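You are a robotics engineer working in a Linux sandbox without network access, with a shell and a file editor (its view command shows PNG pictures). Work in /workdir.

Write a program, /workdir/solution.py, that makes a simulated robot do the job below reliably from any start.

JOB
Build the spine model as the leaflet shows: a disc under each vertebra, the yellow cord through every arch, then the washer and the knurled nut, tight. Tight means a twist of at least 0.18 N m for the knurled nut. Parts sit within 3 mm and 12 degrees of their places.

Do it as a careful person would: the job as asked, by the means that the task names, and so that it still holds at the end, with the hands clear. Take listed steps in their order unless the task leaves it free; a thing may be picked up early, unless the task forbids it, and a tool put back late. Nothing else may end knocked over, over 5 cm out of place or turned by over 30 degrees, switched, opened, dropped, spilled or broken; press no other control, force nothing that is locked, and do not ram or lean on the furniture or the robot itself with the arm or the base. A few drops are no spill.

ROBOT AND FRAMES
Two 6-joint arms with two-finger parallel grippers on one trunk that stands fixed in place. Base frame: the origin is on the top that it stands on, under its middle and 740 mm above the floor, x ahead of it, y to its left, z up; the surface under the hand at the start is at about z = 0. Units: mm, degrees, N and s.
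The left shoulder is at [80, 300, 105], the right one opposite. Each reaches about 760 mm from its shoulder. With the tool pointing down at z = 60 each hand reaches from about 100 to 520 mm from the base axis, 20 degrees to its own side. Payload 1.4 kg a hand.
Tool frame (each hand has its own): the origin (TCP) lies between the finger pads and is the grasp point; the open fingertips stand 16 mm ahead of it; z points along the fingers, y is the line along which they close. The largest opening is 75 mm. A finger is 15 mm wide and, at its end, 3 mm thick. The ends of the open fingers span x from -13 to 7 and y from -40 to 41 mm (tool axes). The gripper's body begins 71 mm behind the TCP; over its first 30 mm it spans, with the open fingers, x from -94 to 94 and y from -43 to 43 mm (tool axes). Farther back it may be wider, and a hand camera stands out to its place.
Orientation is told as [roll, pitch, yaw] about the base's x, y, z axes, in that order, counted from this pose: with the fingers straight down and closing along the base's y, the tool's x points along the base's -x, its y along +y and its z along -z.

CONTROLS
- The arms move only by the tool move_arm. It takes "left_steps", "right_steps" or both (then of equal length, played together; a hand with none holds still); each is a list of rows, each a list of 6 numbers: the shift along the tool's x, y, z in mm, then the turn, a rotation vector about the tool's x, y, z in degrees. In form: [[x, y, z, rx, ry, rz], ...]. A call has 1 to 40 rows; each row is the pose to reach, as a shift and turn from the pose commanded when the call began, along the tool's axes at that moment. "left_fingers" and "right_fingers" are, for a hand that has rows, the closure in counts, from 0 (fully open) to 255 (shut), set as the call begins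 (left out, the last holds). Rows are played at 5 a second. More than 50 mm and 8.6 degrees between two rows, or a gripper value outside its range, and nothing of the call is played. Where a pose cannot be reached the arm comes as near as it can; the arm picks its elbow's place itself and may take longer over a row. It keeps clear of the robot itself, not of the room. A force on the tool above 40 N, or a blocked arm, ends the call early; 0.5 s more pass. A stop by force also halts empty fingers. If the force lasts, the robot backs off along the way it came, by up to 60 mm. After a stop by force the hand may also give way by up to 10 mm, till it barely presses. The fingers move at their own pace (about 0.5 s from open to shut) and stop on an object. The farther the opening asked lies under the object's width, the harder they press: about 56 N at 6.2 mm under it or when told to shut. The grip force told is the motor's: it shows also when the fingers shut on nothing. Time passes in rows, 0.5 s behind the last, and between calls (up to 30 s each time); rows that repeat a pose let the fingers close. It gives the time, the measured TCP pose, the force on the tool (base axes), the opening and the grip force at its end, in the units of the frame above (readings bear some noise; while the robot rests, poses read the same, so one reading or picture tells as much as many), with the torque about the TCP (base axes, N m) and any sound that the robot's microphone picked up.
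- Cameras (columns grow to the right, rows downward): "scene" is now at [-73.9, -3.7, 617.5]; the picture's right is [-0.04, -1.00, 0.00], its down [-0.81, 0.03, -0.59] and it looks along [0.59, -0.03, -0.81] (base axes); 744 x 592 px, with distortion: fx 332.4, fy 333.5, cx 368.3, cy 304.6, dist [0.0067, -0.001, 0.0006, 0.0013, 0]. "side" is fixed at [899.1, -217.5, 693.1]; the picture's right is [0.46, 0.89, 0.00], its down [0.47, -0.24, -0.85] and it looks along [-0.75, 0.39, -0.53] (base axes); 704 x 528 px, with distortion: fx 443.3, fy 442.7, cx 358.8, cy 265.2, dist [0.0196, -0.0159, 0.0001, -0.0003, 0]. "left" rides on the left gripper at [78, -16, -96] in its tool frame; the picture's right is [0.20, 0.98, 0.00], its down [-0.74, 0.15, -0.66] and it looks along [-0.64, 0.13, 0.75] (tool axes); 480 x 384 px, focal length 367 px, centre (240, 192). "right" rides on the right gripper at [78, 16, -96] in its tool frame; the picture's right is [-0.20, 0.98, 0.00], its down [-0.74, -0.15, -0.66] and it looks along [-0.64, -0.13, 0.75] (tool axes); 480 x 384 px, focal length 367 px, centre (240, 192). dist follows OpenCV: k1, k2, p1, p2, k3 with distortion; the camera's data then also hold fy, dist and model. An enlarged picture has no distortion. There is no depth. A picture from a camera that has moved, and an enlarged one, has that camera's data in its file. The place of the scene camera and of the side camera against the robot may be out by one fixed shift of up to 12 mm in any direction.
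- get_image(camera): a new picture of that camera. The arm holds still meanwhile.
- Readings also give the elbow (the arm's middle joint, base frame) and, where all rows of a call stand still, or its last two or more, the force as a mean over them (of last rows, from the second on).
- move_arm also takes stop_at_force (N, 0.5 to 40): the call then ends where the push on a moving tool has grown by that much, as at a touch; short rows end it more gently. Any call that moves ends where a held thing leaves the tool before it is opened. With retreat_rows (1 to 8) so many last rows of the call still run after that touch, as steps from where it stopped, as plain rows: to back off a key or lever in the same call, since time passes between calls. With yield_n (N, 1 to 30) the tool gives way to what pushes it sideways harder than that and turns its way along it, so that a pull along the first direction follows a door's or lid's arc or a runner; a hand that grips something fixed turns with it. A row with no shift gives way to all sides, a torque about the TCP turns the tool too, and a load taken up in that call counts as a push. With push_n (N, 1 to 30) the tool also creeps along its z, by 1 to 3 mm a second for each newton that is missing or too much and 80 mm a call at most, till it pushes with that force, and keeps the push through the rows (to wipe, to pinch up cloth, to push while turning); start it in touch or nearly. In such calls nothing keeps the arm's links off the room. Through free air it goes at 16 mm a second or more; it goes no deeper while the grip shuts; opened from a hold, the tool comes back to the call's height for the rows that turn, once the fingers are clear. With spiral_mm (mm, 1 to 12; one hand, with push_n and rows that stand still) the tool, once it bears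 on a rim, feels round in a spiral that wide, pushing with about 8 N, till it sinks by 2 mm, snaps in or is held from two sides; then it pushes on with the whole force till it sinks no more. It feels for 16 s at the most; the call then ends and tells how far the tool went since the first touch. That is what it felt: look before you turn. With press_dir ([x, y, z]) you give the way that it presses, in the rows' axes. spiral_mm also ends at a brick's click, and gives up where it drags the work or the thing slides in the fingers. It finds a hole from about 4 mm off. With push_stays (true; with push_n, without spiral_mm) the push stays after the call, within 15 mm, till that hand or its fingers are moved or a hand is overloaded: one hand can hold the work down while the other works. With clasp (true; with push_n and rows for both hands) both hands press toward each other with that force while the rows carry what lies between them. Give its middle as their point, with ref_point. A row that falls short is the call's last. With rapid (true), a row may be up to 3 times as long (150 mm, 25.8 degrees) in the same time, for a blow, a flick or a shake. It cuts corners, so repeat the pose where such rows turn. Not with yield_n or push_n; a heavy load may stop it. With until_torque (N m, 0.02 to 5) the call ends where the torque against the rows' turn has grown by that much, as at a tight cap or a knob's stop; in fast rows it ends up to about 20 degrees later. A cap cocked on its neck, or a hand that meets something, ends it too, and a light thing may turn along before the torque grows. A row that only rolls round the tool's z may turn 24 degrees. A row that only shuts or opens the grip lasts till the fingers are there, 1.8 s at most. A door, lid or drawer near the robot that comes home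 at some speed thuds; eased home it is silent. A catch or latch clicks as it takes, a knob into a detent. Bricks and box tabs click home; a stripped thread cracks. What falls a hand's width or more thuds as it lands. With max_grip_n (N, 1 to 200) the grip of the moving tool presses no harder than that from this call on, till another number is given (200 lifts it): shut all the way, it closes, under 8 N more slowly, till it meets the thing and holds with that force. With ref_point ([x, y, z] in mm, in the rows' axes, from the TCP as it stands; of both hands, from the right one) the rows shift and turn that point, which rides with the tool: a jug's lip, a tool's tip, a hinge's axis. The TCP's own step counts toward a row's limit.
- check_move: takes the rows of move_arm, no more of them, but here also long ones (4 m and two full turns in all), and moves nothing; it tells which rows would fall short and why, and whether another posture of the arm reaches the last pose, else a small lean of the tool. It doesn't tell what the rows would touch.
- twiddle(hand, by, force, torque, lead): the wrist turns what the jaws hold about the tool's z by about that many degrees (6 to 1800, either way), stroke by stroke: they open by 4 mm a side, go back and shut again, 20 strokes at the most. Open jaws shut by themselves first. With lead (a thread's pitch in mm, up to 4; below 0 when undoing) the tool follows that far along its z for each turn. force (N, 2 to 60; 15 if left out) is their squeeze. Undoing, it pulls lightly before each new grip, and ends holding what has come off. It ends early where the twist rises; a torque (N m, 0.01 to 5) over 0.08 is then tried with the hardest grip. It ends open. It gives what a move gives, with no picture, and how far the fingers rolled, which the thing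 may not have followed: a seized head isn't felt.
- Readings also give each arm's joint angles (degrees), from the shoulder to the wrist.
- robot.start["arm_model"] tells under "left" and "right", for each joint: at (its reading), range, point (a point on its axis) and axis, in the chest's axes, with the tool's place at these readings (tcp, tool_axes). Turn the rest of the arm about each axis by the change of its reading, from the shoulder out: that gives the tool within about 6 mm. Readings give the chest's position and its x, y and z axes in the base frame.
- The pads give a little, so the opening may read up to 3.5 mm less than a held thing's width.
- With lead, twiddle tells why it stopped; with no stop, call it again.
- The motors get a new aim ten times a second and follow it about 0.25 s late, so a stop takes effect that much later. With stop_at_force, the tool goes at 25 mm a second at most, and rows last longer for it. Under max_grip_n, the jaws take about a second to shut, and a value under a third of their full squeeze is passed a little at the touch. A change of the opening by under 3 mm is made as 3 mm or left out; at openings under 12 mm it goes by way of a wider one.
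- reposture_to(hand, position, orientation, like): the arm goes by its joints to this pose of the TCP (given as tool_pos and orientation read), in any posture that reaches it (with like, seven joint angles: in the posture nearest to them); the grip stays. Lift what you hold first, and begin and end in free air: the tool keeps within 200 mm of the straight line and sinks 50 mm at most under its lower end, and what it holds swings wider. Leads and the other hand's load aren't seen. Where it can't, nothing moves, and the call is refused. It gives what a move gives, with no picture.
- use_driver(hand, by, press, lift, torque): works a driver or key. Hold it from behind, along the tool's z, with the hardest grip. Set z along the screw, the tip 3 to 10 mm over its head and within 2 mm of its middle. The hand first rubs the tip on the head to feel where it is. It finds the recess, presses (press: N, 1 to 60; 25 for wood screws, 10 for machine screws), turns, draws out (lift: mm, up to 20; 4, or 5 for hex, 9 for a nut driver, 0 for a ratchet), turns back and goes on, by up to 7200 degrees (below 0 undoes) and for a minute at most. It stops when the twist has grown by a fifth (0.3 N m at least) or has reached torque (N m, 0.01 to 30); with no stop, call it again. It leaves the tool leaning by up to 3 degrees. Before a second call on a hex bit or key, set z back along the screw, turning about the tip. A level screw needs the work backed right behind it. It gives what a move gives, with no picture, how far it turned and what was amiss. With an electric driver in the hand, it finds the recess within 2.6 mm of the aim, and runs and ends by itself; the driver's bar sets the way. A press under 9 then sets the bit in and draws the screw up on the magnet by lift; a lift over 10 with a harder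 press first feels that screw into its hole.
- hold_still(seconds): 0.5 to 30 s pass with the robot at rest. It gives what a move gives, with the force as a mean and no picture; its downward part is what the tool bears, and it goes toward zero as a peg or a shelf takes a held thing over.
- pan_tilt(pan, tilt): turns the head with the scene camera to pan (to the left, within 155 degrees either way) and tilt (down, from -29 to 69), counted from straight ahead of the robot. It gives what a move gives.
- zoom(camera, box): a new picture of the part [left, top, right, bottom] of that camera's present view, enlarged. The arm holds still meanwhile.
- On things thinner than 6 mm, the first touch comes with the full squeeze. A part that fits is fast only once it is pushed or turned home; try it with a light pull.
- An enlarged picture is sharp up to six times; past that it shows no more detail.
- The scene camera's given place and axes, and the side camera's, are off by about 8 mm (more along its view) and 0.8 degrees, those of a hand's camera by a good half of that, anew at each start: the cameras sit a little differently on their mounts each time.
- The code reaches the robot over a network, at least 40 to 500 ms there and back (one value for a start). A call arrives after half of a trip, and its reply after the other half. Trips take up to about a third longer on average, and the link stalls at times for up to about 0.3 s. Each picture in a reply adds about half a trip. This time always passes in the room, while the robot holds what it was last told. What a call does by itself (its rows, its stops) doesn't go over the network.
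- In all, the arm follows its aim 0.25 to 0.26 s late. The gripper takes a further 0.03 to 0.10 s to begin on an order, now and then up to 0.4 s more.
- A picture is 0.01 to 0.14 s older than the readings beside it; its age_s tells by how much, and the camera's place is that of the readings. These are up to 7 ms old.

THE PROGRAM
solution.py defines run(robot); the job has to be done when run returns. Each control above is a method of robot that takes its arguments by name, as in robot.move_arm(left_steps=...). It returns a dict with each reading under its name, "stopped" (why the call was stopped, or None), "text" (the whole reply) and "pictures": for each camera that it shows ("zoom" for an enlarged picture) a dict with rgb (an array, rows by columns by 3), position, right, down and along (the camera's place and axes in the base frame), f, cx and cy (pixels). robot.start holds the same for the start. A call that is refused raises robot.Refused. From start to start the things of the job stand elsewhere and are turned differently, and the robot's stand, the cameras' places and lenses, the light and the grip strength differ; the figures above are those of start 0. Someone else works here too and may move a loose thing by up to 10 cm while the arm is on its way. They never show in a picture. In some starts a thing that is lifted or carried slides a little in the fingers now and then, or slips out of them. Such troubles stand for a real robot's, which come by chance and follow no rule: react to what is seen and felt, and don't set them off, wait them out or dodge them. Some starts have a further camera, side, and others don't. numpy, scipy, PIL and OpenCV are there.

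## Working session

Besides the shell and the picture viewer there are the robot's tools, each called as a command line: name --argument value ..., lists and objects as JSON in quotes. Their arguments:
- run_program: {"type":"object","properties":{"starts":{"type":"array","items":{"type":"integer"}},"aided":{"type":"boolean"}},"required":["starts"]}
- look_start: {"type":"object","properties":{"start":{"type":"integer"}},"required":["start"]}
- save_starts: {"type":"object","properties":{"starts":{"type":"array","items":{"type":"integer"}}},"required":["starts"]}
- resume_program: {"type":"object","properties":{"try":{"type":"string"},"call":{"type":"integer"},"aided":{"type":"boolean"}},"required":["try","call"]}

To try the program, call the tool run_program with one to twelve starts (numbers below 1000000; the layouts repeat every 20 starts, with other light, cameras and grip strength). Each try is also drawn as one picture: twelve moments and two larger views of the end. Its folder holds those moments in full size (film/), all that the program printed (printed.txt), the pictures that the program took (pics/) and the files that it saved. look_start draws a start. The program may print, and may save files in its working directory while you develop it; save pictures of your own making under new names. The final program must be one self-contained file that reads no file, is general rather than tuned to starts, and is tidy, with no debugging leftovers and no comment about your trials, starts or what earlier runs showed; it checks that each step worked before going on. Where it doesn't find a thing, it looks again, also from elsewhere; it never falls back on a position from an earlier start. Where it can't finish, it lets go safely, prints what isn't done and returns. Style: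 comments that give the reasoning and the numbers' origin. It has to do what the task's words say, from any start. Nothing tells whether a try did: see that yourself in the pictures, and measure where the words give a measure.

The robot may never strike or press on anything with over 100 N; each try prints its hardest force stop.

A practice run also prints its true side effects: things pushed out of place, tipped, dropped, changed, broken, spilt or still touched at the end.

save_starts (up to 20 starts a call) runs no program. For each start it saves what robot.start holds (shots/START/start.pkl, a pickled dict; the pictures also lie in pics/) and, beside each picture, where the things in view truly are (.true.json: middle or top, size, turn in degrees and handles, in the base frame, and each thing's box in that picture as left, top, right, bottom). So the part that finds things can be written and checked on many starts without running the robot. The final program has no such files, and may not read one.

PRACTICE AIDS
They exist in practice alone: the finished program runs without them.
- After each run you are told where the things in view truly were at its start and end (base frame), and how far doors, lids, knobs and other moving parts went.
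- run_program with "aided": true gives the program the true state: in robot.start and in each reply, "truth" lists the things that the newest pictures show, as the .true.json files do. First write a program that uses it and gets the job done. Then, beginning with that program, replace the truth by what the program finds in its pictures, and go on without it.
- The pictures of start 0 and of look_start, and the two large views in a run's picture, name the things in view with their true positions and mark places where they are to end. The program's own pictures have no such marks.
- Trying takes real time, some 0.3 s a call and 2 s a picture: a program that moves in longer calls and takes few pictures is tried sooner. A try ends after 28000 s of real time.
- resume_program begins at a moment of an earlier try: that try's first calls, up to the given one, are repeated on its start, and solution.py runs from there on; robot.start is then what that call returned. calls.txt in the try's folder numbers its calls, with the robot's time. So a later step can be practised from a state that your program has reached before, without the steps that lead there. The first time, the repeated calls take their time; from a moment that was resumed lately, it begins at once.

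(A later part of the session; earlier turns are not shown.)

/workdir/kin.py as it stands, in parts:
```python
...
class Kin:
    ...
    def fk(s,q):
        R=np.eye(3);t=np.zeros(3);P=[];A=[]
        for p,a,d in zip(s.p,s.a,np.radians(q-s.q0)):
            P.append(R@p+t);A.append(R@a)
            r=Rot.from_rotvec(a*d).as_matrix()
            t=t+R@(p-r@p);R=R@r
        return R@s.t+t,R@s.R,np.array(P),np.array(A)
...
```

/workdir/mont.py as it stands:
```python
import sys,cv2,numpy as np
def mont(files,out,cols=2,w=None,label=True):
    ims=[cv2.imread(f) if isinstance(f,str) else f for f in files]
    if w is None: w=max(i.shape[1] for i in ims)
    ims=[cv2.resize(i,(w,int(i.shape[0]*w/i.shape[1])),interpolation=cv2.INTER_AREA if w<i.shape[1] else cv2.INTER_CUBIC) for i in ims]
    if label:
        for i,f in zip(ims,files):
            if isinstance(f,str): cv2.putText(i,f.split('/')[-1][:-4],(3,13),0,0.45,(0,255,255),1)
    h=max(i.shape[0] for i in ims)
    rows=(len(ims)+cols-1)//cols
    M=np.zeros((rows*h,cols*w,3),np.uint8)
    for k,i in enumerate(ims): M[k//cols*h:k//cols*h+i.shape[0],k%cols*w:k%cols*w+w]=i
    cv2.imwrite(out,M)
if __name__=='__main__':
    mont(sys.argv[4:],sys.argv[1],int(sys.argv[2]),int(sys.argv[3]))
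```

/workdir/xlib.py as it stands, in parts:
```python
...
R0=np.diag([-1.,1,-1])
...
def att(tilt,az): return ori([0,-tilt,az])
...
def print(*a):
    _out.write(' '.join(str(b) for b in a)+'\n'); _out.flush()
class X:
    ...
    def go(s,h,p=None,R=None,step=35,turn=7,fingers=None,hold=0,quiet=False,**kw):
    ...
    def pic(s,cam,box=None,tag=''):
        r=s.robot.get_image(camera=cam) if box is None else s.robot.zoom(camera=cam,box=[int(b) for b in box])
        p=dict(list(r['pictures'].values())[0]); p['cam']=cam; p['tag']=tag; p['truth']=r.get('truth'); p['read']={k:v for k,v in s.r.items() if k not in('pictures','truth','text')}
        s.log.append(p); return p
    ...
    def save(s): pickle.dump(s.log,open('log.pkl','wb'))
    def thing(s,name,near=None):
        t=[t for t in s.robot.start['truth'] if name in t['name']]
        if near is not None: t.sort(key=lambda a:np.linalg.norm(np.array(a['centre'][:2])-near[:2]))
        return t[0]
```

View /tmp/a.png

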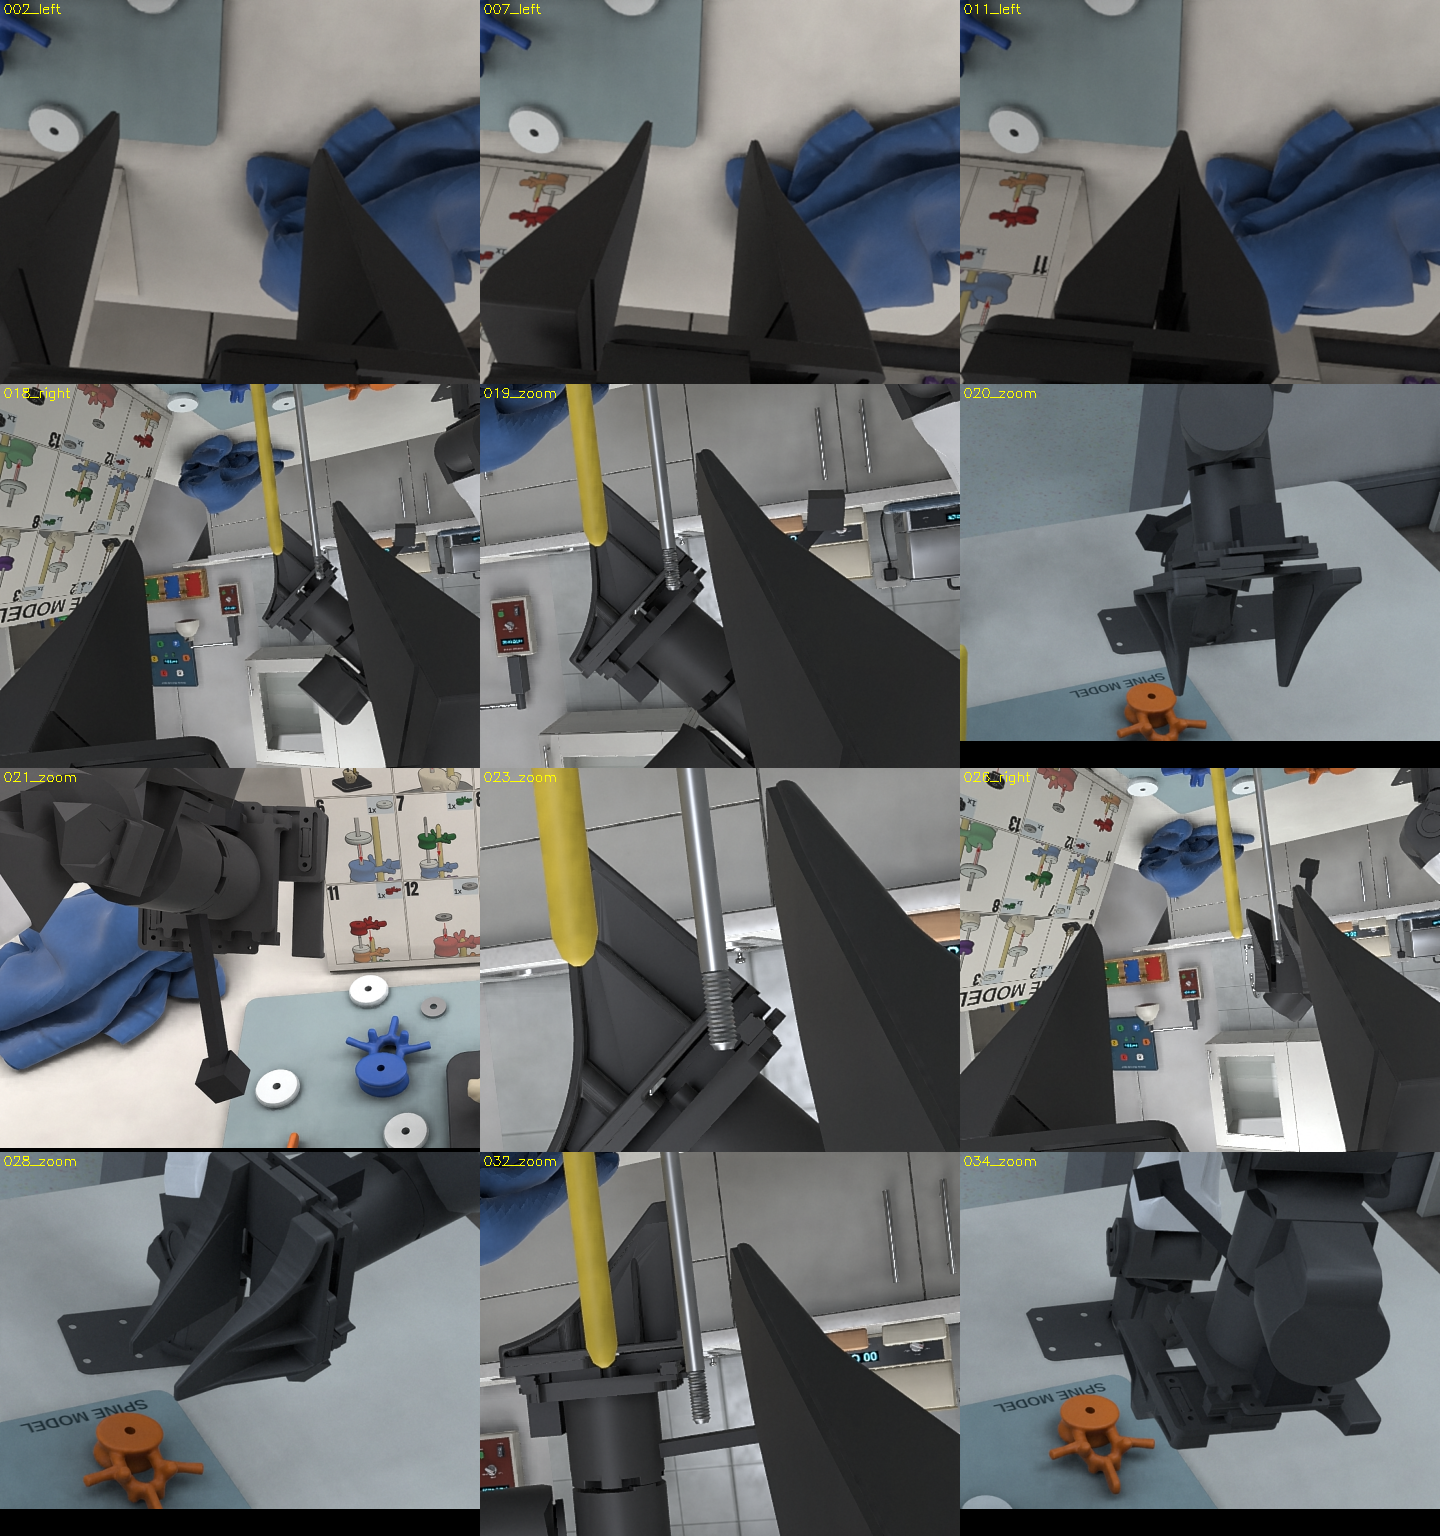

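```bash
cd /workdir; cat > e2.py <<'E'
def run(robot):
    x=X(robot)
    st=np.array(x.thing('stand')['centre'])
    for h,sg in (('left',1),('right',-1)):
        x.go(h,[330,sg*300,168],att(0,0))
    for h,sg in (('left',1),('right',-1)):
        P=[(300,220,160,0,0),(250,170,160,0,-30),(250,170,160,0,30),(330,160,150,0,-70),(330,160,150,0,60),(400,170,120,0,0),(400,170,120,0,-50),
           (230,150,100,0,-20),(230,150,100,0,-100),(230,160,100,0,40),(180,140,110,0,-40),(180,140,190,15,-40),(250,170,200,15,-10),(200,130,150,25,-50),(220,150,90,35,-50),(220,150,90,35,-20),
           (180,120,80,42,-50),(160,120,80,42,-80),(200,180,90,42,-10),(230,120,150,42,-50),(240,100,230,42,-50),(250,90,275,42,-30),(250,90,275,42,-65),(250,100,250,30,-50),(300,220,160,0,0)]
        for px,py,pz,t,a in P:
            x.go(h,[px,sg*py,pz],att(t,sg*a),hold=1); x.pic(h,tag='cal')
        x.go(h,[250,sg*330,168],att(0,0))
    h='left'
    x.go(h,[250,150,280],att(42,-45))
    p=np.array([st[0]-25,st[1]+20,285.])
    x.go(h,p,att(42,-45),hold=2)
    for ax in range(3):
        for d in (1,1,1,1,1,1,-1,-1,-1,-1,-1,-1,-1,-1,.5,.5,.5,.5):
            p[ax]+=d; x.go(h,p.copy(),hold=1)
            if ax<2: x.pic(h,[160,100,320,228],tag='step')
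    x.save()
E
cat xlib.py e2.py > solution.py
```

```text
(no output)
```

run_program --starts '[3]' --aided true

```text
start 3: the program ran to its end; ended at 219 s after 196 calls; force stops 0; side effects: none; picture: runs/005_start3/film.png
truly, at the start (base frame, mm): spine stand middle [294.0, 6.0, 129.0], turned -82.0 degrees; spinal disc middle [267.0, 107.0, 14.0], turned 101.0 degrees; purple vertebra middle [431.0, -187.0, 22.0], turned -72.0 degrees; spinal disc middle [311.0, 236.0, 14.0], turned -82.0 degrees; blue vertebra middle [351.0, 136.0, 22.0], turned -92.0 degrees; spinal disc middle [434.0, 169.0, 14.0], turned 12.0 degrees; green vertebra middle [263.0, -139.0, 22.0], turned -77.0 degrees; spinal disc middle [235.0, -239.0, 14.0], turned -82.0 degrees; orange vertebra middle [215.0, 206.0, 22.0], turned -90.0 degrees; spinal disc middle [324.0, -224.0, 14.0], turned -82.0 degrees; red vertebra middle [370.0, -109.0, 22.0], turned -88.0 degrees; thick washer middle [415.0, 99.0, 12.0], turned -82.0 degrees; knurled nut middle [435.0, -40.0, 18.0], turned -82.0 degrees; muscle stimulator middle [330.0, -374.0, 59.0], turned 6.0 degrees; blue shorts middle [455.0, 449.0, 33.0], its own corners (two of the hem, then the upper outer ends) [[507.0, 446.0, 1.0], [487.0, 564.0, 1.0], [378.0, 565.0, 5.0], [369.0, 414.0, 3.0]], the middle of its top edge [429.0, 525.0, 1.0], 19% lying open; green lead middle [468.0, -447.0, 13.0]
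truly, at the end (base frame, mm): spine stand middle [294.0, 6.0, 129.0], turned -82.0 degrees; spinal disc middle [267.0, 107.0, 14.0], turned 101.0 degrees; purple vertebra middle [431.0, -187.0, 22.0], turned -72.0 degrees; spinal disc middle [311.0, 236.0, 14.0], turned -82.0 degrees; blue vertebra middle [351.0, 136.0, 22.0], turned -92.0 degrees; spinal disc middle [434.0, 169.0, 14.0], turned 12.0 degrees; green vertebra middle [263.0, -139.0, 22.0], turned -77.0 degrees; spinal disc middle [235.0, -239.0, 14.0], turned -82.0 degrees; orange vertebra middle [215.0, 206.0, 22.0], turned -90.0 degrees; spinal disc middle [324.0, -224.0, 14.0], turned -82.0 degrees; red vertebra middle [370.0, -109.0, 22.0], turned -88.0 degrees; thick washer middle [415.0, 99.0, 12.0], turned -82.0 degrees; knurled nut middle [435.0, -40.0, 18.0], turned -82.0 degrees; muscle stimulator middle [330.0, -374.0, 59.0], turned 6.0 degrees; green plug middle [241.0, -473.0, 17.0], turned 97.0 degrees; yellow plug middle [245.0, -504.0, 17.0], turned 97.0 degrees
```

```bash
cd /workdir; R=$(ls -d runs/* | tail -1); sed -n 3,27p $R/out.txt | cut -d' ' -f3- | sed 's/w 75.*//' ; tail -55 $R/out.txt | sed 's/F \[.*w 75.0//; s/go left t[0-9]*//; s/  */ /g'; ls $R
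```

```text
t4 [300. 220. 160.] err [ 0.2  2.1 -0.7] [-0.4  1.1  0. ] F [1.7, 0.0, 0.2] 
t6 [250. 170. 160.] err [-1.3  0.5  0.3] [-0.    0.81  0.9 ] F [1.1, -0.8, 0.8] 
t9 [250. 170. 160.] err [ 0.1 -1.7 -0.1] [-0.07  0.53 -0.8 ] F [1.5, -0.8, 1.3] 
t14 [330. 160. 150.] err [-1.7  2.4  1.3] [-0.25 -0.2   0.9 ] F [-1.5, 1.9, -1.4] 
t19 [330. 160. 150.] err [-1.5 -1.4 -1.9] [ 0.28  0.88 -0.7 ] F [-1.9, 1.0, -1.4] 
t22 [400. 170. 120.] err [0.8 0.4 2.2] [-0.3 -0.7  0.7] F [-2.8, 0.0, -1.5] 
t25 [400. 170. 120.] err [ 1.   0.5 -2.5] [0.26 0.62 0.8 ] F [0.3, 0.0, 0.0] 
t27 [230. 150. 100.] err [1.7 2.  1.1] [ 0.24  0.66 -0.1 ] F [2.1, 0.0, 0.7] 
t31 [230. 150. 100.] err [ 0.5  0.  -0.4] [0.18 0.48 0.9 ] F [1.7, -0.9, 0.3] 
t36 [230. 160. 100.] err [ 1.5 -3.   0.2] [-0.2   0.09 -0.7 ] F [0.8, -1.3, 0.2] 
t40 [180. 140. 110.] err [ 0.2 -0.7 -1. ] [-0.42 -0.04  0.8 ] F [-1.1, 2.8, -1.1] 
t42 [180. 140. 190.] err [ 1.7 -0.3 -2.5] [ 0.03  0.49 -0.08] F [1.7, -0.2, 0.6] 
t44 [250. 170. 200.] err [-1.2 -1.8 -2.2] [-0.51 -0.11 -0.93] F [-1.4, 0.0, -2.0] 
t46 [200. 130. 150.] err [0.8 1.6 1.1] [0.57 0.25 1.28] F [0.9, -0.6, 0.4] 
t48 [220. 150.  90.] err [-1.   0.5  2.4] [0.33 0.39 0.44] F [1.2, -0.9, 1.2] 
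t50 [220. 150.  90.] err [-0.6  0.9 -2.3] [-0.08  0.03 -0.16] F [1.3, 1.0, -0.9] 
t52 [180. 120.  80.] err [1.2 1.4 1.7] [0.15 0.13 1.  ] F [1.6, -0.5, 1.0] 
t54 [160. 120.  80.] err [17.7 -2.4  2.5] [-0.47  1.02 28.6 ] F [-0.7, -2.4, 1.3] 
t57 [200. 180.  90.] err [-15.9  11.2  -2.9] [-0.18  0.49 27.07] F [-0.7, 1.0, -2.1] 
t59 [230. 120. 150.] err [ 6.4 35.4 -4.1] [ 0.66  0.27 27.73] F [-1.2, -0.1, -1.6] 
t61 [240. 100. 230.] err [17.7 38.7 -1. ] [-0.54 -0.36 27.8 ] F [-1.6, 1.0, -2.2] 
t63 [250.  90. 275.] err [21.9 44.4 -1.4] [-0.43  0.13 26.8 ] F [0.3, 1.0, -1.6] 
t66 [250.  90. 275.] err [21.  44.6  0. ] [ 0.58  0.08 27.87] F [-0.1, -0.3, 0.4] 
t68 [250. 100. 250.] err [17.6 42.3  0.5] [-0.85 -0.13 26.85] F [-1.5, 0.8, -0.6] 
t70 [300. 220. 160.] err [-41.8  53.2   2.6] [-0.04 -1.57 26.79] F [-0.9, -0.8, -0.2] 
 [269. 26. 285.] err [82.2 38.6 -2.5] [-0.16 -0.26 27. ] q [44.3, 3.3, 0.0, 71.1, 66.4, 107.4, 20.1]
 [270. 26. 285.] err [81.2 38.6 -2.5] [-0.16 -0.26 27. ] q [44.3, 3.3, 0.0, 71.1, 66.4, 107.4, 20.1]
 [271. 26. 285.] err [80.1 38.6 -2.5] [-0.16 -0.26 27. ] q [44.3, 3.2, 0.0, 71.1, 66.4, 107.4, 20.1]
 [272. 26. 285.] err [79.4 39. -2.5] [-0.16 -0.26 27.1 ] q [44.3, 3.2, 0.0, 71.1, 66.4, 107.4, 20.1]
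 [273. 26. 285.] err [78.4 38.8 -2.8] [-0.16 -0.26 27. ] q [44.3, 3.3, 0.0, 71.2, 66.4, 107.4, 20.1]
 [274. 26. 285.] err [78.4 39.9 -2.8] [-0.16 -0.26 27.2 ] q [44.1, 3.3, 0.0, 71.2, 66.4, 107.3, 20.1]
 [275. 26. 285.] err [77.6 40.2 -2.8] [-0.16 -0.26 27.2 ] q [44.0, 3.3, 0.0, 71.2, 66.4, 107.3, 20.0]
 [274. 26. 285.] err [78.2 39.7 -2.8] [-0.16 -0.26 27.1 ] q [44.1, 3.3, 0.0, 71.1, 66.4, 107.3, 20.1]
 [273. 26. 285.] err [78.8 39.1 -2.8] [-0.16 -0.26 27.1 ] q [44.2, 3.3, 0.0, 71.1, 66.4, 107.4, 20.1]
 [272. 26. 285.] err [79.5 38.8 -2.8] [-0.16 -0.26 27. ] q [44.3, 3.3, 0.0, 71.1, 66.4, 107.4, 20.1]
 [271. 26. 285.] err [80.5 38.7 -2.8] [-0.16 -0.26 27. ] q [44.3, 3.3, 0.0, 71.1, 66.4, 107.4, 20.1]
 [270. 26. 285.] err [80.7 37.9 -2.6] [-0.16 -0.26 27. ] q [44.5, 3.3, 0.0, 71.1, 66.4, 107.5, 20.3]
 [269. 26. 285.] err [80.9 36.6 -2.4] [-0.21 -0.34 27. ] q [44.8, 3.3, 0.0, 71.1, 66.4, 107.7, 20.5]
 [268. 26. 285.] err [81.4 36. -2.5] [-0.27 -0.31 26.93] q [45.0, 3.3, 0.0, 71.1, 66.4, 107.8, 20.6]
 [267. 26. 285.] err [81.7 35.3 -2.2] [-0.33 -0.39 26.93] q [45.2, 3.3, 0.0, 71.1, 66.4, 107.9, 20.7]
 [267.5 26. 285. ] err [81.3 35.4 -2.2] [-0.33 -0.39 26.93] q [45.1, 3.3, 0.0, 71.1, 66.4, 107.9, 20.7]
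 [268. 26. 285.] err [80.8 35.4 -2.2] [-0.33 -0.39 26.93] q [45.1, 3.3, 0.0, 71.1, 66.4, 107.9, 20.7]
 [268.5 26. 285. ] err [80.3 35.4 -2.2] [-0.33 -0.39 26.93] q [45.1, 3.3, 0.0, 71.1, 66.4, 107.9, 20.7]
 [269. 26. 285.] err [80.3 36. -2.5] [-0.33 -0.39 27.03] q [45.0, 3.3, 0.0, 71.1, 66.4, 107.9, 20.7]
 [269. 27. 285.] err [80.2 35.1 -2.4] [-0.33 -0.39 27.03] q [45.0, 3.3, 0.0, 71.1, 66.4, 107.9, 20.7]
 [269. 28. 285.] err [80.5 34.5 -2.4] [-0.33 -0.39 27.13] q [44.9, 3.3, 0.0, 71.1, 66.4, 107.9, 20.7]
 [269. 29. 285.] err [80.2 34. -3.9] [-0.09 -0.3 27.17] q [44.9, 3.2, 0.0, 71.4, 66.4, 107.9, 20.7]
 [269. 30. 285.] err [79.9 33.5 -5.5] [ 0.19 -0.12 27.2 ] q [44.9, 3.2, 0.0, 71.7, 66.4, 107.9, 20.7]
 [269. 31. 285.] err [79.6 32.8 -5.7] [ 0.24 -0.03 27.2 ] q [44.9, 3.1, 0.0, 71.9, 66.4, 107.9, 20.7]
 [269. 32. 285.] err [79.2 32.5 -5.9] [ 0.24 -0.03 27.2 ] q [44.8, 3.0, 0.0, 72.0, 66.4, 107.9, 20.7]
 [269. 31. 285.] err [79. 33.2 -6.2] [ 0.31 -0.07 27.17] q [44.9, 3.0, 0.0, 72.0, 66.4, 107.9, 20.7]
 [269. 30. 285.] err [79.1 34.2 -6.3] [ 0.31 -0.07 27.17] q [44.9, 3.0, 0.0, 72.0, 66.4, 107.9, 20.7]
 [269. 29. 285.] err [78.9 34.6 -6.4] [ 0.31 -0.07 27.17] q [45.0, 3.0, 0.0, 72.0, 66.4, 107.9, 20.7]
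 [269. 28. 285.] err [78.9 35.6 -6.4] [ 0.31 -0.07 27.17] q [45.0, 3.0, 0.0, 72.0, 66.4, 107.9, 20.7]
 [269. 27. 285.] err [79.3 37. -6.4] [ 0.31 -0.07 27.17] q [44.9, 3.0, 0.0, 72.0, 66.4, 107.9, 20.7]
 [269. 26. 285.] err [79.1 37.3 -5.1] [ 0.07 -0.16 27.03] q [45.0, 3.1, 0.0, 71.8, 66.4, 107.9, 20.7]
 [269. 25. 285.] err [79.5 37.5 -3.7] [-0.09 -0.3 27.07] q [45.0, 3.2, 0.0, 71.4, 66.4, 107.9, 20.7]
 [269. 24. 285.] err [79.3 38.3 -3.7] [-0.09 -0.3 27.07] q [45.0, 3.2, 0.0, 71.4, 66.4, 107.9, 20.7]
 [269. 24.5 285. ] err [80.2 36.5 -3.2] [-0.21 -0.34 27. ] q [45.1, 3.4, 0.0, 71.0, 66.4, 107.9, 20.7]
 [269. 25. 285.] err [80.3 36.2 -3.1] [-0.21 -0.34 27. ] q [45.1, 3.4, 0.0, 71.1, 66.4, 107.9, 20.7]
 [269. 25.5 285. ] err [80.3 35.7 -3.1] [-0.21 -0.34 27. ] q [45.1, 3.4, 0.0, 71.1, 66.4, 107.9, 20.7]
 [269. 26. 285.] err [80.5 35.8 -2.8] [-0.21 -0.34 27.1 ] q [45.0, 3.4, 0.0, 71.1, 66.4, 107.9, 20.7]
 [269. 26. 286.] err [80.6 35.8 -3.6] [-0.21 -0.34 27.1 ] q [45.0, 3.4, 0.0, 71.0, 66.4, 107.9, 20.7]
 [269. 26. 287.] err [80.5 35.8 -4.6] [-0.21 -0.34 27.1 ] q [45.0, 3.4, 0.0, 71.0, 66.4, 107.9, 20.7]
 [269. 26. 288.] err [80.4 35.6 -4.3] [-0.38 -0.48 27.03] q [45.1, 3.5, 0.0, 70.6, 66.6, 107.9, 20.7]
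 [269. 26. 289.] err [80.7 35.7 -3.5] [-0.5 -0.53 27.16] q [45.0, 3.5, 0.0, 70.3, 66.8, 107.9, 20.7]
 [269. 26. 290.] err [80.5 35.1 -3. ] [-0.61 -0.57 27. ] q [45.1, 3.6, 0.0, 69.7, 67.1, 107.9, 20.7]
 [269. 26. 291.] err [80.5 35.1 -4. ] [-0.61 -0.57 27. ] q [45.1, 3.6, 0.0, 69.7, 67.1, 107.9, 20.7]
 [269. 26. 290.] err [80.8 35.6 -3. ] [-0.61 -0.57 27.1 ] q [45.0, 3.6, 0.0, 69.7, 67.1, 107.9, 20.7]
 [269. 26. 289.] err [80.8 35.6 -2. ] [-0.61 -0.57 27.1 ] q [45.0, 3.6, 0.0, 69.7, 67.1, 107.9, 20.7]
 [269. 26. 288.] err [80.5 35.3 -1. ] [-0.61 -0.57 27.1 ] q [45.0, 3.6, 0.0, 69.7, 67.1, 107.9, 20.7]
 [269. 26. 287.] err [80.6 36.1 -1.6] [-0.33 -0.39 27.13] q [45.0, 3.6, 0.0, 70.0, 67.1, 107.9, 20.7]
 [269. 26. 286.] err [80.5 36.1 -1. ] [-0.33 -0.39 27.03] q [45.0, 3.6, 0.0, 70.1, 67.1, 107.9, 20.7]
 [269. 26. 285.] err [80.1 36.4 -1. ] [-0.09 -0.3 27.17] q [45.0, 3.6, 0.0, 70.3, 67.1, 107.9, 20.7]
 [269. 26. 284.] err [79.7 35.8 -3.1] [ 0.19 -0.12 27. ] q [45.1, 3.6, 0.0, 71.0, 66.8, 107.9, 20.7]
 [269. 26. 283.] err [79.7 36.4 -4.6] [ 0.48 0.06 27.13] q [45.0, 3.6, 0.0, 71.4, 66.7, 107.9, 20.7]
 [269. 26. 283.5] err [79.7 36.4 -5.1] [ 0.48 0.06 27.13] q [45.0, 3.6, 0.0, 71.4, 66.7, 107.9, 20.7]
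 [269. 26. 284.] err [79.7 36.4 -5.6] [ 0.48 0.06 27.13] q [45.0, 3.6, 0.0, 71.4, 66.7, 107.9, 20.7]
 [269. 26. 284.5] err [79.8 36.4 -6.1] [ 0.48 0.06 27.13] q [45.0, 3.6, 0.0, 71.4, 66.7, 107.9, 20.7]
 [269. 26. 285.] err [79.8 36.5 -6.6] [ 0.48 0.06 27.13] q [45.0, 3.6, 0.0, 71.4, 66.7, 107.9, 20.7]
calls.txt
film
film.png
log.pkl
out.txt
pics
printed.txt
solution.py
```

```bash
cd /workdir; cat > cal1.py <<'E'
import pickle,sys,cv2,numpy as np
from scipy.spatial.transform import Rotation as Rot
from scipy.optimize import least_squares
from scipy import ndimage as ni
from kin import *
np.set_printoptions(precision=2,suppress=True,linewidth=200)
run=sys.argv[1]; stn=sys.argv[2]
L=pickle.load(open(run+'/log.pkl','rb')); S=pickle.load(open(f'shots/{stn}/start.pkl','rb'))
import json
T=json.load(open(f'shots/{stn}/pics/000_scene.true.json'))['things']
LM=[];NM=[]
for t in T:
    c=np.array(t['centre'],float)
    if 'disc' in t['name']: LM.append([c[0],c[1],t['foot_top_z'][1]]);NM.append('disc')
    if 'vert' in t['name']:
        a=np.radians(t['yaw']+90); LM.append([c[0]-26.5*np.cos(a),c[1]-26.5*np.sin(a),32]);NM.append(t['name'][:3])
LM=np.array(LM)
def proj(C,R,X,p):
    d=(X-C)@R; return np.c_[p['cx']+p['f']*d[:,0]/d[:,2],p['cy']+p['f']*d[:,1]/d[:,2]],d[:,2]
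def blobs(rgb):
    g=rgb.max(2).astype(np.float32); g=np.log(g+12)
    out=[]
    for k in (13,23):
        cl=cv2.morphologyEx(g,cv2.MORPH_CLOSE,cv2.getStructuringElement(cv2.MORPH_ELLIPSE,(k,k)))
        d=cl-g
        lab,n=ni.label(d>0.5)
        for i,sl in enumerate(ni.find_objects(lab)):
            m=lab[sl]==i+1
            if m.sum()<12 or m.sum()>500: continue
            y,x=np.nonzero(m); ev=np.linalg.eigvalsh(np.cov(x,y)+np.eye(2)/12)
            if ev[1]/ev[0]>12 or m.sum()/(4*np.pi*np.sqrt(ev.prod()))<0.88: continue
            q=(x.mean()+sl[1].start+.5,y.mean()+sl[0].start+.5,4*np.sqrt(ev[1]))
            if all(np.hypot(q[0]-o[0],q[1]-o[1])>3 for o in out): out.append(q)
    return np.array(out).reshape(-1,3)
obs=[];ims=[]
for k,p in enumerate(L):
    if p['tag']!='cal': continue
    R=np.c_[p['right'],p['down'],p['along']]; R=Rot.from_matrix(R).as_matrix(); C=p['position']
    B=blobs(p['rgb']); uv,z=proj(C,R,LM,p)
    best=(0,None)
    for i in range(len(LM)):
        if z[i]<50: continue
        for b in B:
            s=b[:2]-uv[i]
            if np.hypot(*s)>60 or abs(np.log(b[2]*z[i]/367/7.5))>0.4: continue
            D=np.linalg.norm((uv+s)[:,None]-B[None,:,:2],axis=2)+100*(np.abs(np.log(B[None,:,2]*np.abs(z[:,None])/367/7.5))>0.4); j=D.argmin(1); ok=(D.min(1)<14)&(z>50)
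            sc=(1-D.min(1)[ok]/30).sum()-np.hypot(*s)/200
            if sc>best[0]: best=(sc,[(a,j[a]) for a in np.nonzero(ok)[0]])
    im=p['rgb'][:,:,::-1].copy()
    for u,zz in zip(uv,z):
        if zz>0 and np.abs(u).max()<1000: cv2.circle(im,tuple(int(a) for a in u),3,(0,0,255),-1)
    if best[1]:
        for i,j in best[1]:
            cv2.line(im,tuple(int(a) for a in uv[i]),tuple(int(a) for a in B[j,:2]),(0,255,255),1)
            obs.append((k,i,*B[j]))
    ims.append(im)
pickle.dump((obs,LM,NM),open('/tmp/obs.pkl','wb'))
from mont import mont
mont(ims[:20],'/tmp/a.png',5,300)
print(len(obs),np.bincount([o[0] for o in obs]))
E
python3 cal1.py runs/005_start3 3
```

```text
114 [3 4 4 3 4 1 1 4 2 3 3 4 2 3 2 3 1 2 1 3 1 0 0 1 1 3 3 5 2 3 1 2 4 2 4 5 4 3 2 2 3 1 2 3 2 0 0 0 0 2]
```

View /tmp/a.png

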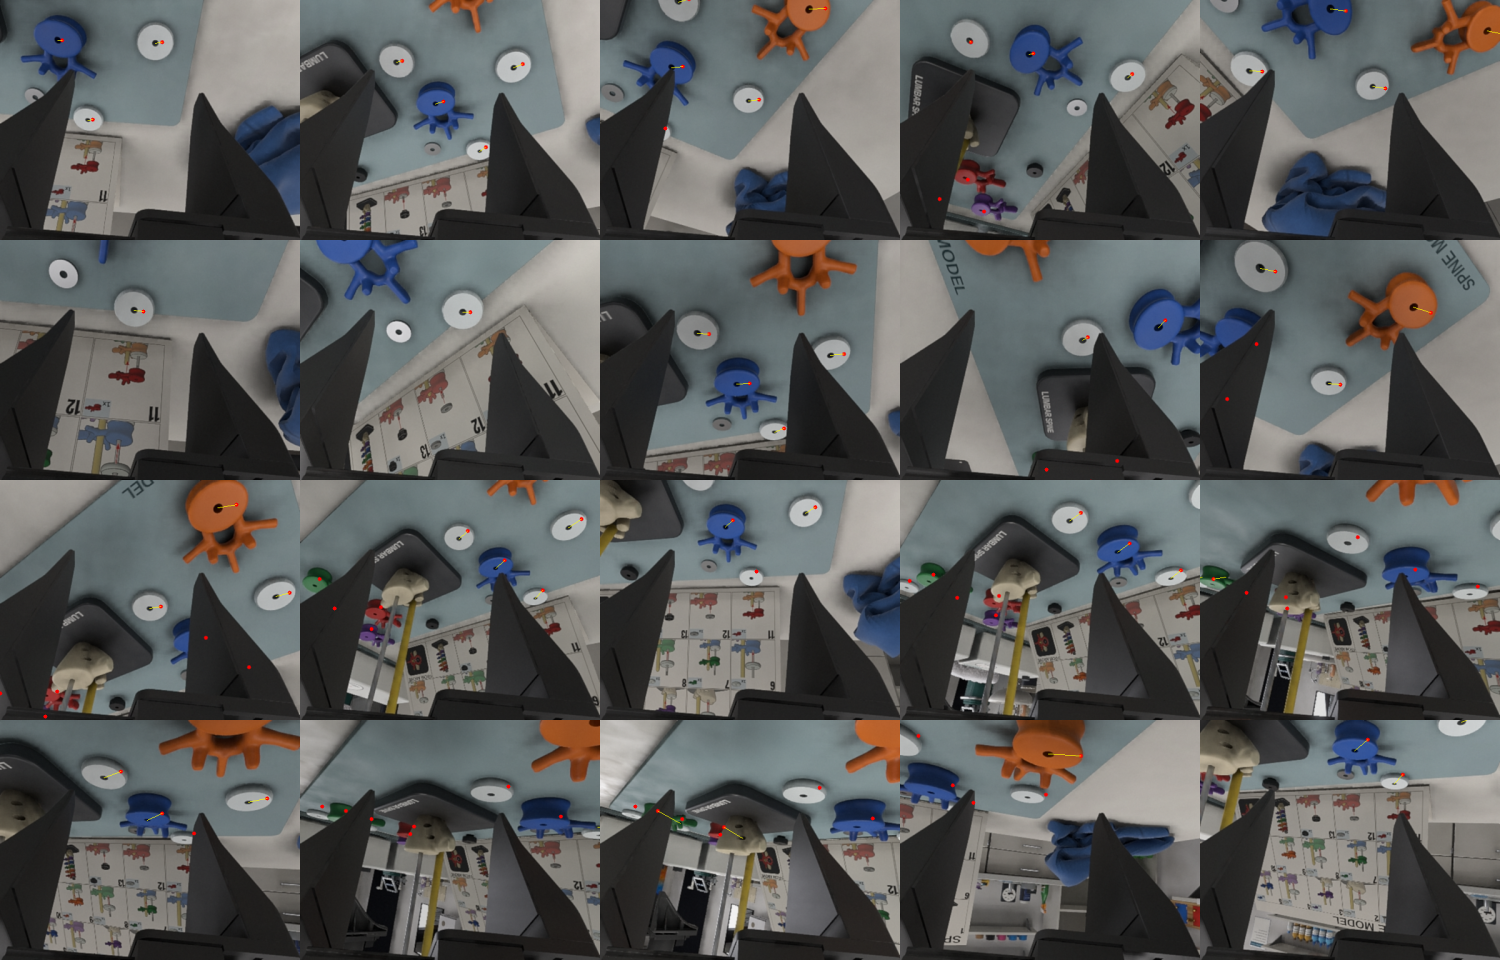

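```bash
cd /workdir; cat > cal2.py <<'E'
import pickle,sys,cv2,numpy as np
from scipy.spatial.transform import Rotation as Rot
from scipy.optimize import least_squares
from kin import *
np.set_printoptions(precision=2,suppress=True,linewidth=200)
run=sys.argv[1]; stn=sys.argv[2]
L=pickle.load(open(run+'/log.pkl','rb')); S=pickle.load(open(f'shots/{stn}/start.pkl','rb'))
obs,LM,NM=pickle.load(open('/tmp/obs.pkl','rb'))
K={h:Kin(S['arm_model'][h],np.array(S['chest position'])) for h in ('left','right')}
for h in K:
    e=[]
    for p in L:
        q=np.array(p['read'][h+'_joint angles'])[[0,1,3,4,5,6]]
        t,R,_,_=K[h].fk(q); e.append(t-p['read'][h+'_tool_pos'])
    print(h,'fk err',np.std(e,0),np.abs(e).max(0))
def grav(P,A,t):
    m=[0,1.0,1.0,0.4,0.4,0.6]; pts=list(P)+[t]
    tau=np.zeros(6)
    for j in range(6):
        for k in range(j,6):
            c=(pts[k]+pts[k+1])/2; tau[j]+=np.cross(c-P[j],[0,0,-9.81*m[k]])@A[j]/1000
    return tau
for h in K:
    O=[o for o in obs if L[o[0]]['cam']==h]
    pre={}
    for k in set(o[0] for o in O):
        p=L[k]; q=np.array(p['read'][h+'_joint angles'])[[0,1,3,4,5,6]]
        t,R,P,A=K[h].fk(q); pre[k]=(P,A,grav(P,A,t),R)
    def cam(k,x,mode):
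        p=L[k];P,A,tau,Rt=pre[k]
        R=Rot.from_matrix(np.c_[p['right'],p['down'],p['along']]).as_matrix(); C=p['position']+Rt@x[6:9]; R=R@Rot.from_rotvec(x[9:12],degrees=True).as_matrix()
        dq=x[:6]+(x[12:18]*tau if mode>0 else 0)
        for j in range(5,-1,-1):
            r=Rot.from_rotvec(A[j]*dq[j],degrees=True).as_matrix(); C=P[j]+r@(C-P[j]); R=r@R
        return C,R
    def res(x,mode):
        lm=LM+x[18:].reshape(-1,3); out=[]; cs={k:cam(k,x,mode) for k in pre}
        for k,i,u,v,s in O:
            C,R=cs[k]; d=(lm[i]-C)@R; out+=[240+367*d[0]/d[2]-u,192+367*d[1]/d[2]-v]
        return np.r_[out,x[:6]/4,x[6:9]/3,x[9:12]/.4,x[12:18]/1,x[18:]/.7]
    for mode in (0,1):
        f=least_squares(res,np.zeros(18+LM.size),args=(mode,),loss='soft_l1')
        r=f.fun[:2*len(O)].reshape(-1,2)
        print(h,mode,'med',np.median(np.linalg.norm(r,axis=1)),'dq',f.x[:6],'cam',f.x[6:12],'k',f.x[12:18])
    for k in sorted(pre): print(k,np.array(L[k]['read'][h+'_joint angles']),r[[o[0]==k for o in O]].round(1).tolist())
    print(f.x[18:].reshape(-1,3).T,NM)
E
python3 cal2.py runs/005_start3 3
```

```text
left fk err [0.2  0.15 0.24] [0.46 0.5  0.9 ]
right fk err [0.12 0.11 0.12] [0.48 0.4  0.54]
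left 0 med 1.014106086924348 dq [-1.78  0.53  0.4   0.89 -2.92 -0.59] cam [ -0.04   8.76 -12.02   0.17   0.18   0.01] k [ 0.  0.  0.  0. -0. -0.]
left 1 med 1.0185199263381088 dq [-1.75  2.49  1.15  1.27 -2.77 -0.62] cam [  2.59   8.7  -11.93  -0.41   0.06  -0.1 ] k [-0.   -0.22 -0.32 -0.11 -0.64  0.  ]
0 [15.   6.2  0.  90.4 84.4 89.3 15. ] [[0.3, 0.2], [0.3, 1.1], [0.3, -0.5]]
1 [33.3  1.1  0.  95.6 84.  89.6  4.2] [[0.4, 0.1], [1.1, -0.3], [0.8, 0.1], [0.6, -0.4]]
2 [25.5 -3.2  0.  99.9 83.8 89.7 54.7] [[-0.3, -3.1], [0.3, 0.2], [-0.0, -1.2], [1.2, 0.3]]
3 [ 32.1  14.    0.   82.8  82.9  89.9 -37. ] [[0.4, 0.7], [0.3, 0.4], [-0.7, -0.3]]
4 [19.5  9.1  0.  89.6 82.3 90.  78.8] [[-0.1, -0.0], [-0.6, -0.2], [0.2, -1.6], [-1.7, 0.8]]
5 [18.5 30.   0.  67.  82.1 89.9 19.2] [[-2.8, 0.2]]
6 [ 23.8  31.    0.   66.8  82.8  90.  -25.5] [[-0.6, 0.1]]
7 [ 37.3   0.1   0.  110.1  70.5  89.8  17.2] [[0.6, 0.5], [0.4, 0.4], [0.7, 0.4], [0.1, -0.4]]
8 [ 49.6  -3.4   0.  113.7  70.1  89.7 -49.5] [[-0.9, -0.5], [-1.0, -0.1]]
9 [ 29.1  -7.7   0.  117.4  70.2  89.8  68.5] [[-0.4, -0.3], [-0.4, -0.2], [-1.4, -0.6]]
10 [ 50.5  -6.4   0.  114.2  71.9  89.8  11.4] [[-0.1, 0.5], [-0.1, 0.4], [-0.5, 0.1]]
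11 [ 52.5 -17.1   0.  103.9  78.9  92.9  12.1] [[0.5, -0.3], [2.1, -0.6], [1.1, 0.1], [1.0, 0.2]]
12 [ 34.7 -10.8   0.   96.7  80.   95.6  23.1] [[-0.2, -0.3], [-1.4, -0.3]]
13 [ 50.5 -24.3   0.  118.3  61.5  90.9   1.6] [[1.4, -0.8], [1.9, -0.4], [2.2, -0.0]]
14 [ 40.9 -35.4   0.  140.3  40.9  85.   -7.2] [[-0.8, 9.2], [-9.5, 1.9]]
15 [ 51.  -33.3   0.  140.   42.2 107.   26.1] [[1.4, 0.3], [-0.6, -0.4], [1.0, -0.5]]
16 [ 59.6 -43.7   0.  148.7  33.7  97.    7.9] [[2.0, 12.4]]
17 [ 59.3 -43.9   0.  148.7  33.3  94.5   6.6] [[-23.6, -5.3], [-37.2, -6.4]]
18 [ 69.1 -31.    0.  138.5  68.9 131.4  84.9] [[1.0, 0.3]]
19 [ 48.  -36.8   0.  131.2  47.3 106.9  19.6] [[-1.2, 0.2], [-0.8, -0.1], [-1.5, -0.4]]
20 [ 46.6 -27.1   0.  108.1  59.1 106.1  18.6] [[-0.1, 1.4]]
23 [ 39.8 -13.9   0.   89.5  74.8  97.9  14.8] [[0.4, 1.6]]
24 [  2.   -8.3   0.  103.5  83.3  90.4  28.7] [[-0.1, 0.7]]
[[-1.8  -0.   -3.66 -0.89 -0.01 17.58  0.36 -4.87 -0.    0.56]
 [-3.6  -0.   -0.63 -2.37  0.    0.45  0.2  -2.72  0.    0.29]
 [ 0.38  0.   -0.3   1.27 -0.73 -0.22 -0.7   0.21 -0.    0.37]] ['disc', 'pur', 'disc', 'blu', 'disc', 'gre', 'disc', 'ora', 'disc', 'red']
right 0 med 0.9951554787141141 dq [-0.95  0.89 -0.71  0.3  -1.97 -4.06] cam [-0.7   1.82 -4.45 -0.36  0.2   0.03] k [ 0. -0.  0.  0. -0.  0.]
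right 1 med 1.1100600184711746 dq [-1.    0.65 -1.6   0.59 -2.   -4.14] cam [ 0.21  1.91 -0.56 -0.47  0.15  0.  ] k [ 0.   -0.04  0.1   0.25 -0.12 -0.01]
25 [15.3  6.5  0.  89.9 84.6 89.2 14.8] [[-0.4, -2.1], [-0.2, -1.5], [0.1, -0.7]]
26 [33.1  1.3  0.  95.5 83.9 89.4  3.8] [[1.1, -0.1], [0.1, -0.7], [0.3, -0.7]]
27 [25.3 -3.2  0.  99.8 83.9 89.8 54.9] [[0.4, -1.0], [-0.1, -0.1], [-0.1, -0.2], [0.5, -0.3], [0.2, -0.4]]
28 [ 32.2  14.2   0.   82.6  83.4  89.8 -37.2] [[0.6, -0.7], [0.2, -0.4]]
29 [19.5  9.5  0.  89.  82.3 90.1 78.6] [[-0.6, 0.2], [0.3, 1.2], [0.1, 0.8]]
30 [18.7 30.   0.  67.3 82.  90.1 19.1] [[-0.3, 2.6]]
31 [ 23.7  30.7   0.   67.4  82.5  90.  -25.6] [[-0.3, -0.0], [-1.7, 1.2]]
32 [ 37.6   0.4   0.  110.1  70.4  89.8  17.5] [[-0.8, 1.9], [-0.7, -0.4], [-0.4, -0.6], [-1.0, -1.3]]
33 [ 49.8  -3.3   0.  113.6  70.2  89.9 -49.6] [[-19.3, 44.2], [-22.3, 42.5]]
34 [ 29.   -7.9   0.  117.6  70.   90.1  68.5] [[-1.9, 2.3], [-0.1, -0.4], [0.1, -0.5], [-1.1, 0.1]]
35 [ 50.3  -6.5   0.  114.4  71.7  89.8  10.9] [[-7.7, 2.7], [0.9, 0.6], [1.1, 1.0], [0.1, 0.6], [0.0, -0.2]]
36 [ 52.8 -16.9   0.  104.   78.8  92.9  12.3] [[-0.0, 0.4], [0.6, -0.2], [-0.4, 0.6], [0.3, -0.2]]
37 [ 34.5 -10.5   0.   96.1  80.4  95.7  23.2] [[2.1, -0.6], [1.6, -0.1], [2.2, -0.7]]
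38 [ 50.6 -24.4   0.  118.6  61.5  90.8   1.2] [[-1.8, -1.0], [-1.7, 0.7]]
39 [ 40.8 -35.1   0.  140.1  41.1  85.3  -7.6] [[2.6, -0.5], [1.7, 0.1]]
40 [ 51.1 -33.3   0.  140.   41.9 107.   25.9] [[0.1, -0.1], [-0.5, 1.0], [0.0, 0.2]]
41 [ 60.1 -43.1   0.  148.4  33.9  97.4   7.8] [[0.3, 1.1]]
42 [ 59.1 -44.1   0.  148.9  33.4  94.3   4.9] [[-17.8, -10.5], [-18.8, -29.3]]
43 [ 69.4 -31.4   0.  138.7  68.7 131.5  84.5] [[1.5, -0.5], [0.4, 0.4], [1.2, 1.0]]
44 [ 48.  -36.4   0.  130.8  47.4 106.8  19.2] [[1.8, 1.1], [1.9, 0.5]]
49 [  2.2  -7.8   0.  102.9  83.3  90.6  28.6] [[0.2, -1.4], [-0.1, -1.2]]
[[-0.75  1.83 -0.52 -0.29 -0.52  1.37 -0.47  0.    0.75  2.87]
 [-0.23 -2.72 -0.12  0.29  0.24  0.77 -0.34 -0.   -1.28 -0.91]
 [-0.7   0.36 -0.62  0.64 -0.3   1.87 -0.37 -0.   -0.6   1.95]] ['disc', 'pur', 'disc', 'blu', 'disc', 'gre', 'disc', 'ora', 'disc', 'red']
```

```bash
cd /workdir; cat > /tmp/s.py <<'E'
import sys; sys.path.insert(0,'/workdir')
import pickle,cv2,numpy as np
np.set_printoptions(precision=2,suppress=True,linewidth=200)
L=[p for p in pickle.load(open('runs/005_start3/log.pkl','rb')) if p['tag']=='step']
cv2.imwrite('/tmp/a.png',np.hstack([L[0]['rgb'],L[-1]['rgb']])[:,:,::-1])
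sift=cv2.SIFT_create()
F=[sift.detectAndCompute(cv2.cvtColor(p['rgb'],cv2.COLOR_RGB2GRAY),None) for p in L]
p0=L[0];R0=np.c_[p0['right'],p0['down'],p0['along']]
for p,f in zip(L,F):
    m=[a for a,b in cv2.BFMatcher().knnMatch(F[0][1],f[1],k=2) if a.distance<.6*b.distance]
    a=np.array([F[0][0][x.queryIdx].pt for x in m]);b=np.array([f[0][x.trainIdx].pt for x in m])
    R=np.c_[p['right'],p['down'],p['along']]
    X=p0['position']+np.c_[(a-[p0['cx'],p0['cy']])/p0['f'],np.ones(len(a))]@R0.T*350
    d=(X-p['position'])@R; pr=d[:,:2]/d[:,2:]*p['f']+[p['cx'],p['cy']]
    print(len(m),'pred',np.median(pr-a,0),'seen',np.median(b-a,0),'diff deg',np.degrees(np.median(b-pr,0)/p['f']))
E
python3 /tmp/s.py
```

```text
557 pred [-0.   -0.03] seen [0. 0.] diff deg [0. 0.]
426 pred [ 0.02 -0.04] seen [-0.  0.] diff deg [-0.  0.]
430 pred [-1.89 -0.39] seen [ 0. -0.] diff deg [0.1  0.02]
358 pred [-2.77 -0.08] seen [-0.03  0.94] diff deg [0.14 0.05]
354 pred [-5.84 -0.62] seen [-0.02  0.93] diff deg [0.3  0.08]
355 pred [-7.67 -0.97] seen [-0.03  0.95] diff deg [0.4 0.1]
374 pred [-5.08 -0.42] seen [-0.02  0.94] diff deg [0.26 0.07]
355 pred [-2.52  0.45] seen [-0.02  0.94] diff deg [0.13 0.03]
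239 pred [-0.7   0.44] seen [-0.39  0.81] diff deg [0.02 0.02]
242 pred [-0.37  0.45] seen [-0.5   0.79] diff deg [-0.01  0.02]
264 pred [3.02 0.16] seen [2.68 0.94] diff deg [-0.02  0.04]
227 pred [7.48 0.08] seen [6.6  0.96] diff deg [-0.05  0.04]
227 pred [9.38 0.33] seen [8.56 0.95] diff deg [-0.05  0.03]
213 pred [13.44  1.12] seen [11.17  0.91] diff deg [-0.11 -0.01]
218 pred [12.84  1.37] seen [11.21  0.9 ] diff deg [-0.09 -0.02]
223 pred [12.82  1.34] seen [11.19  0.94] diff deg [-0.09 -0.02]
239 pred [11.    1.01] seen [11.27  0.95] diff deg [ 0.01 -0.  ]
217 pred [8.42 0.05] seen [11.12  0.9 ] diff deg [0.14 0.04]
223 pred [ 8.57 -0.3 ] seen [11.18  0.95] diff deg [0.14 0.06]
221 pred [ 6.33 -0.91] seen [11.18  0.92] diff deg [0.25 0.1 ]
211 pred [1.8 6.4] seen [9.01 8.23] diff deg [0.38 0.1 ]
207 pred [-1.32 14.54] seen [ 6.11 17.15] diff deg [0.39 0.14]
222 pred [-2.56 14.98] seen [ 5.56 18.03] diff deg [0.42 0.16]
201 pred [-3.13 16.41] seen [ 4.2  19.32] diff deg [0.38 0.14]
195 pred [-1.97 17.84] seen [ 3.99 20.21] diff deg [0.31 0.12]
213 pred [-2.11 18.29] seen [ 3.97 20.18] diff deg [0.32 0.09]
187 pred [ 0.29 19.23] seen [ 4.   20.18] diff deg [0.19 0.05]
183 pred [ 0.57 19.28] seen [ 4.01 20.17] diff deg [0.18 0.04]
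204 pred [-1.78 18.85] seen [ 3.99 20.22] diff deg [0.3  0.07]
231 pred [ 3.41 12.74] seen [ 5.85 13.35] diff deg [0.13 0.04]
229 pred [7.54 6.32] seen [8.63 6.74] diff deg [0.06 0.02]
230 pred [7.56 6.38] seen [8.52 6.74] diff deg [0.05 0.02]
242 pred [10.93  2.69] seen [11.41  3.61] diff deg [0.02 0.05]
240 pred [9.66 2.38] seen [11.36  3.62] diff deg [0.09 0.07]
242 pred [9.63 2.39] seen [11.44  3.65] diff deg [0.09 0.07]
237 pred [8.18 2.02] seen [11.42  3.68] diff deg [0.17 0.09]
```

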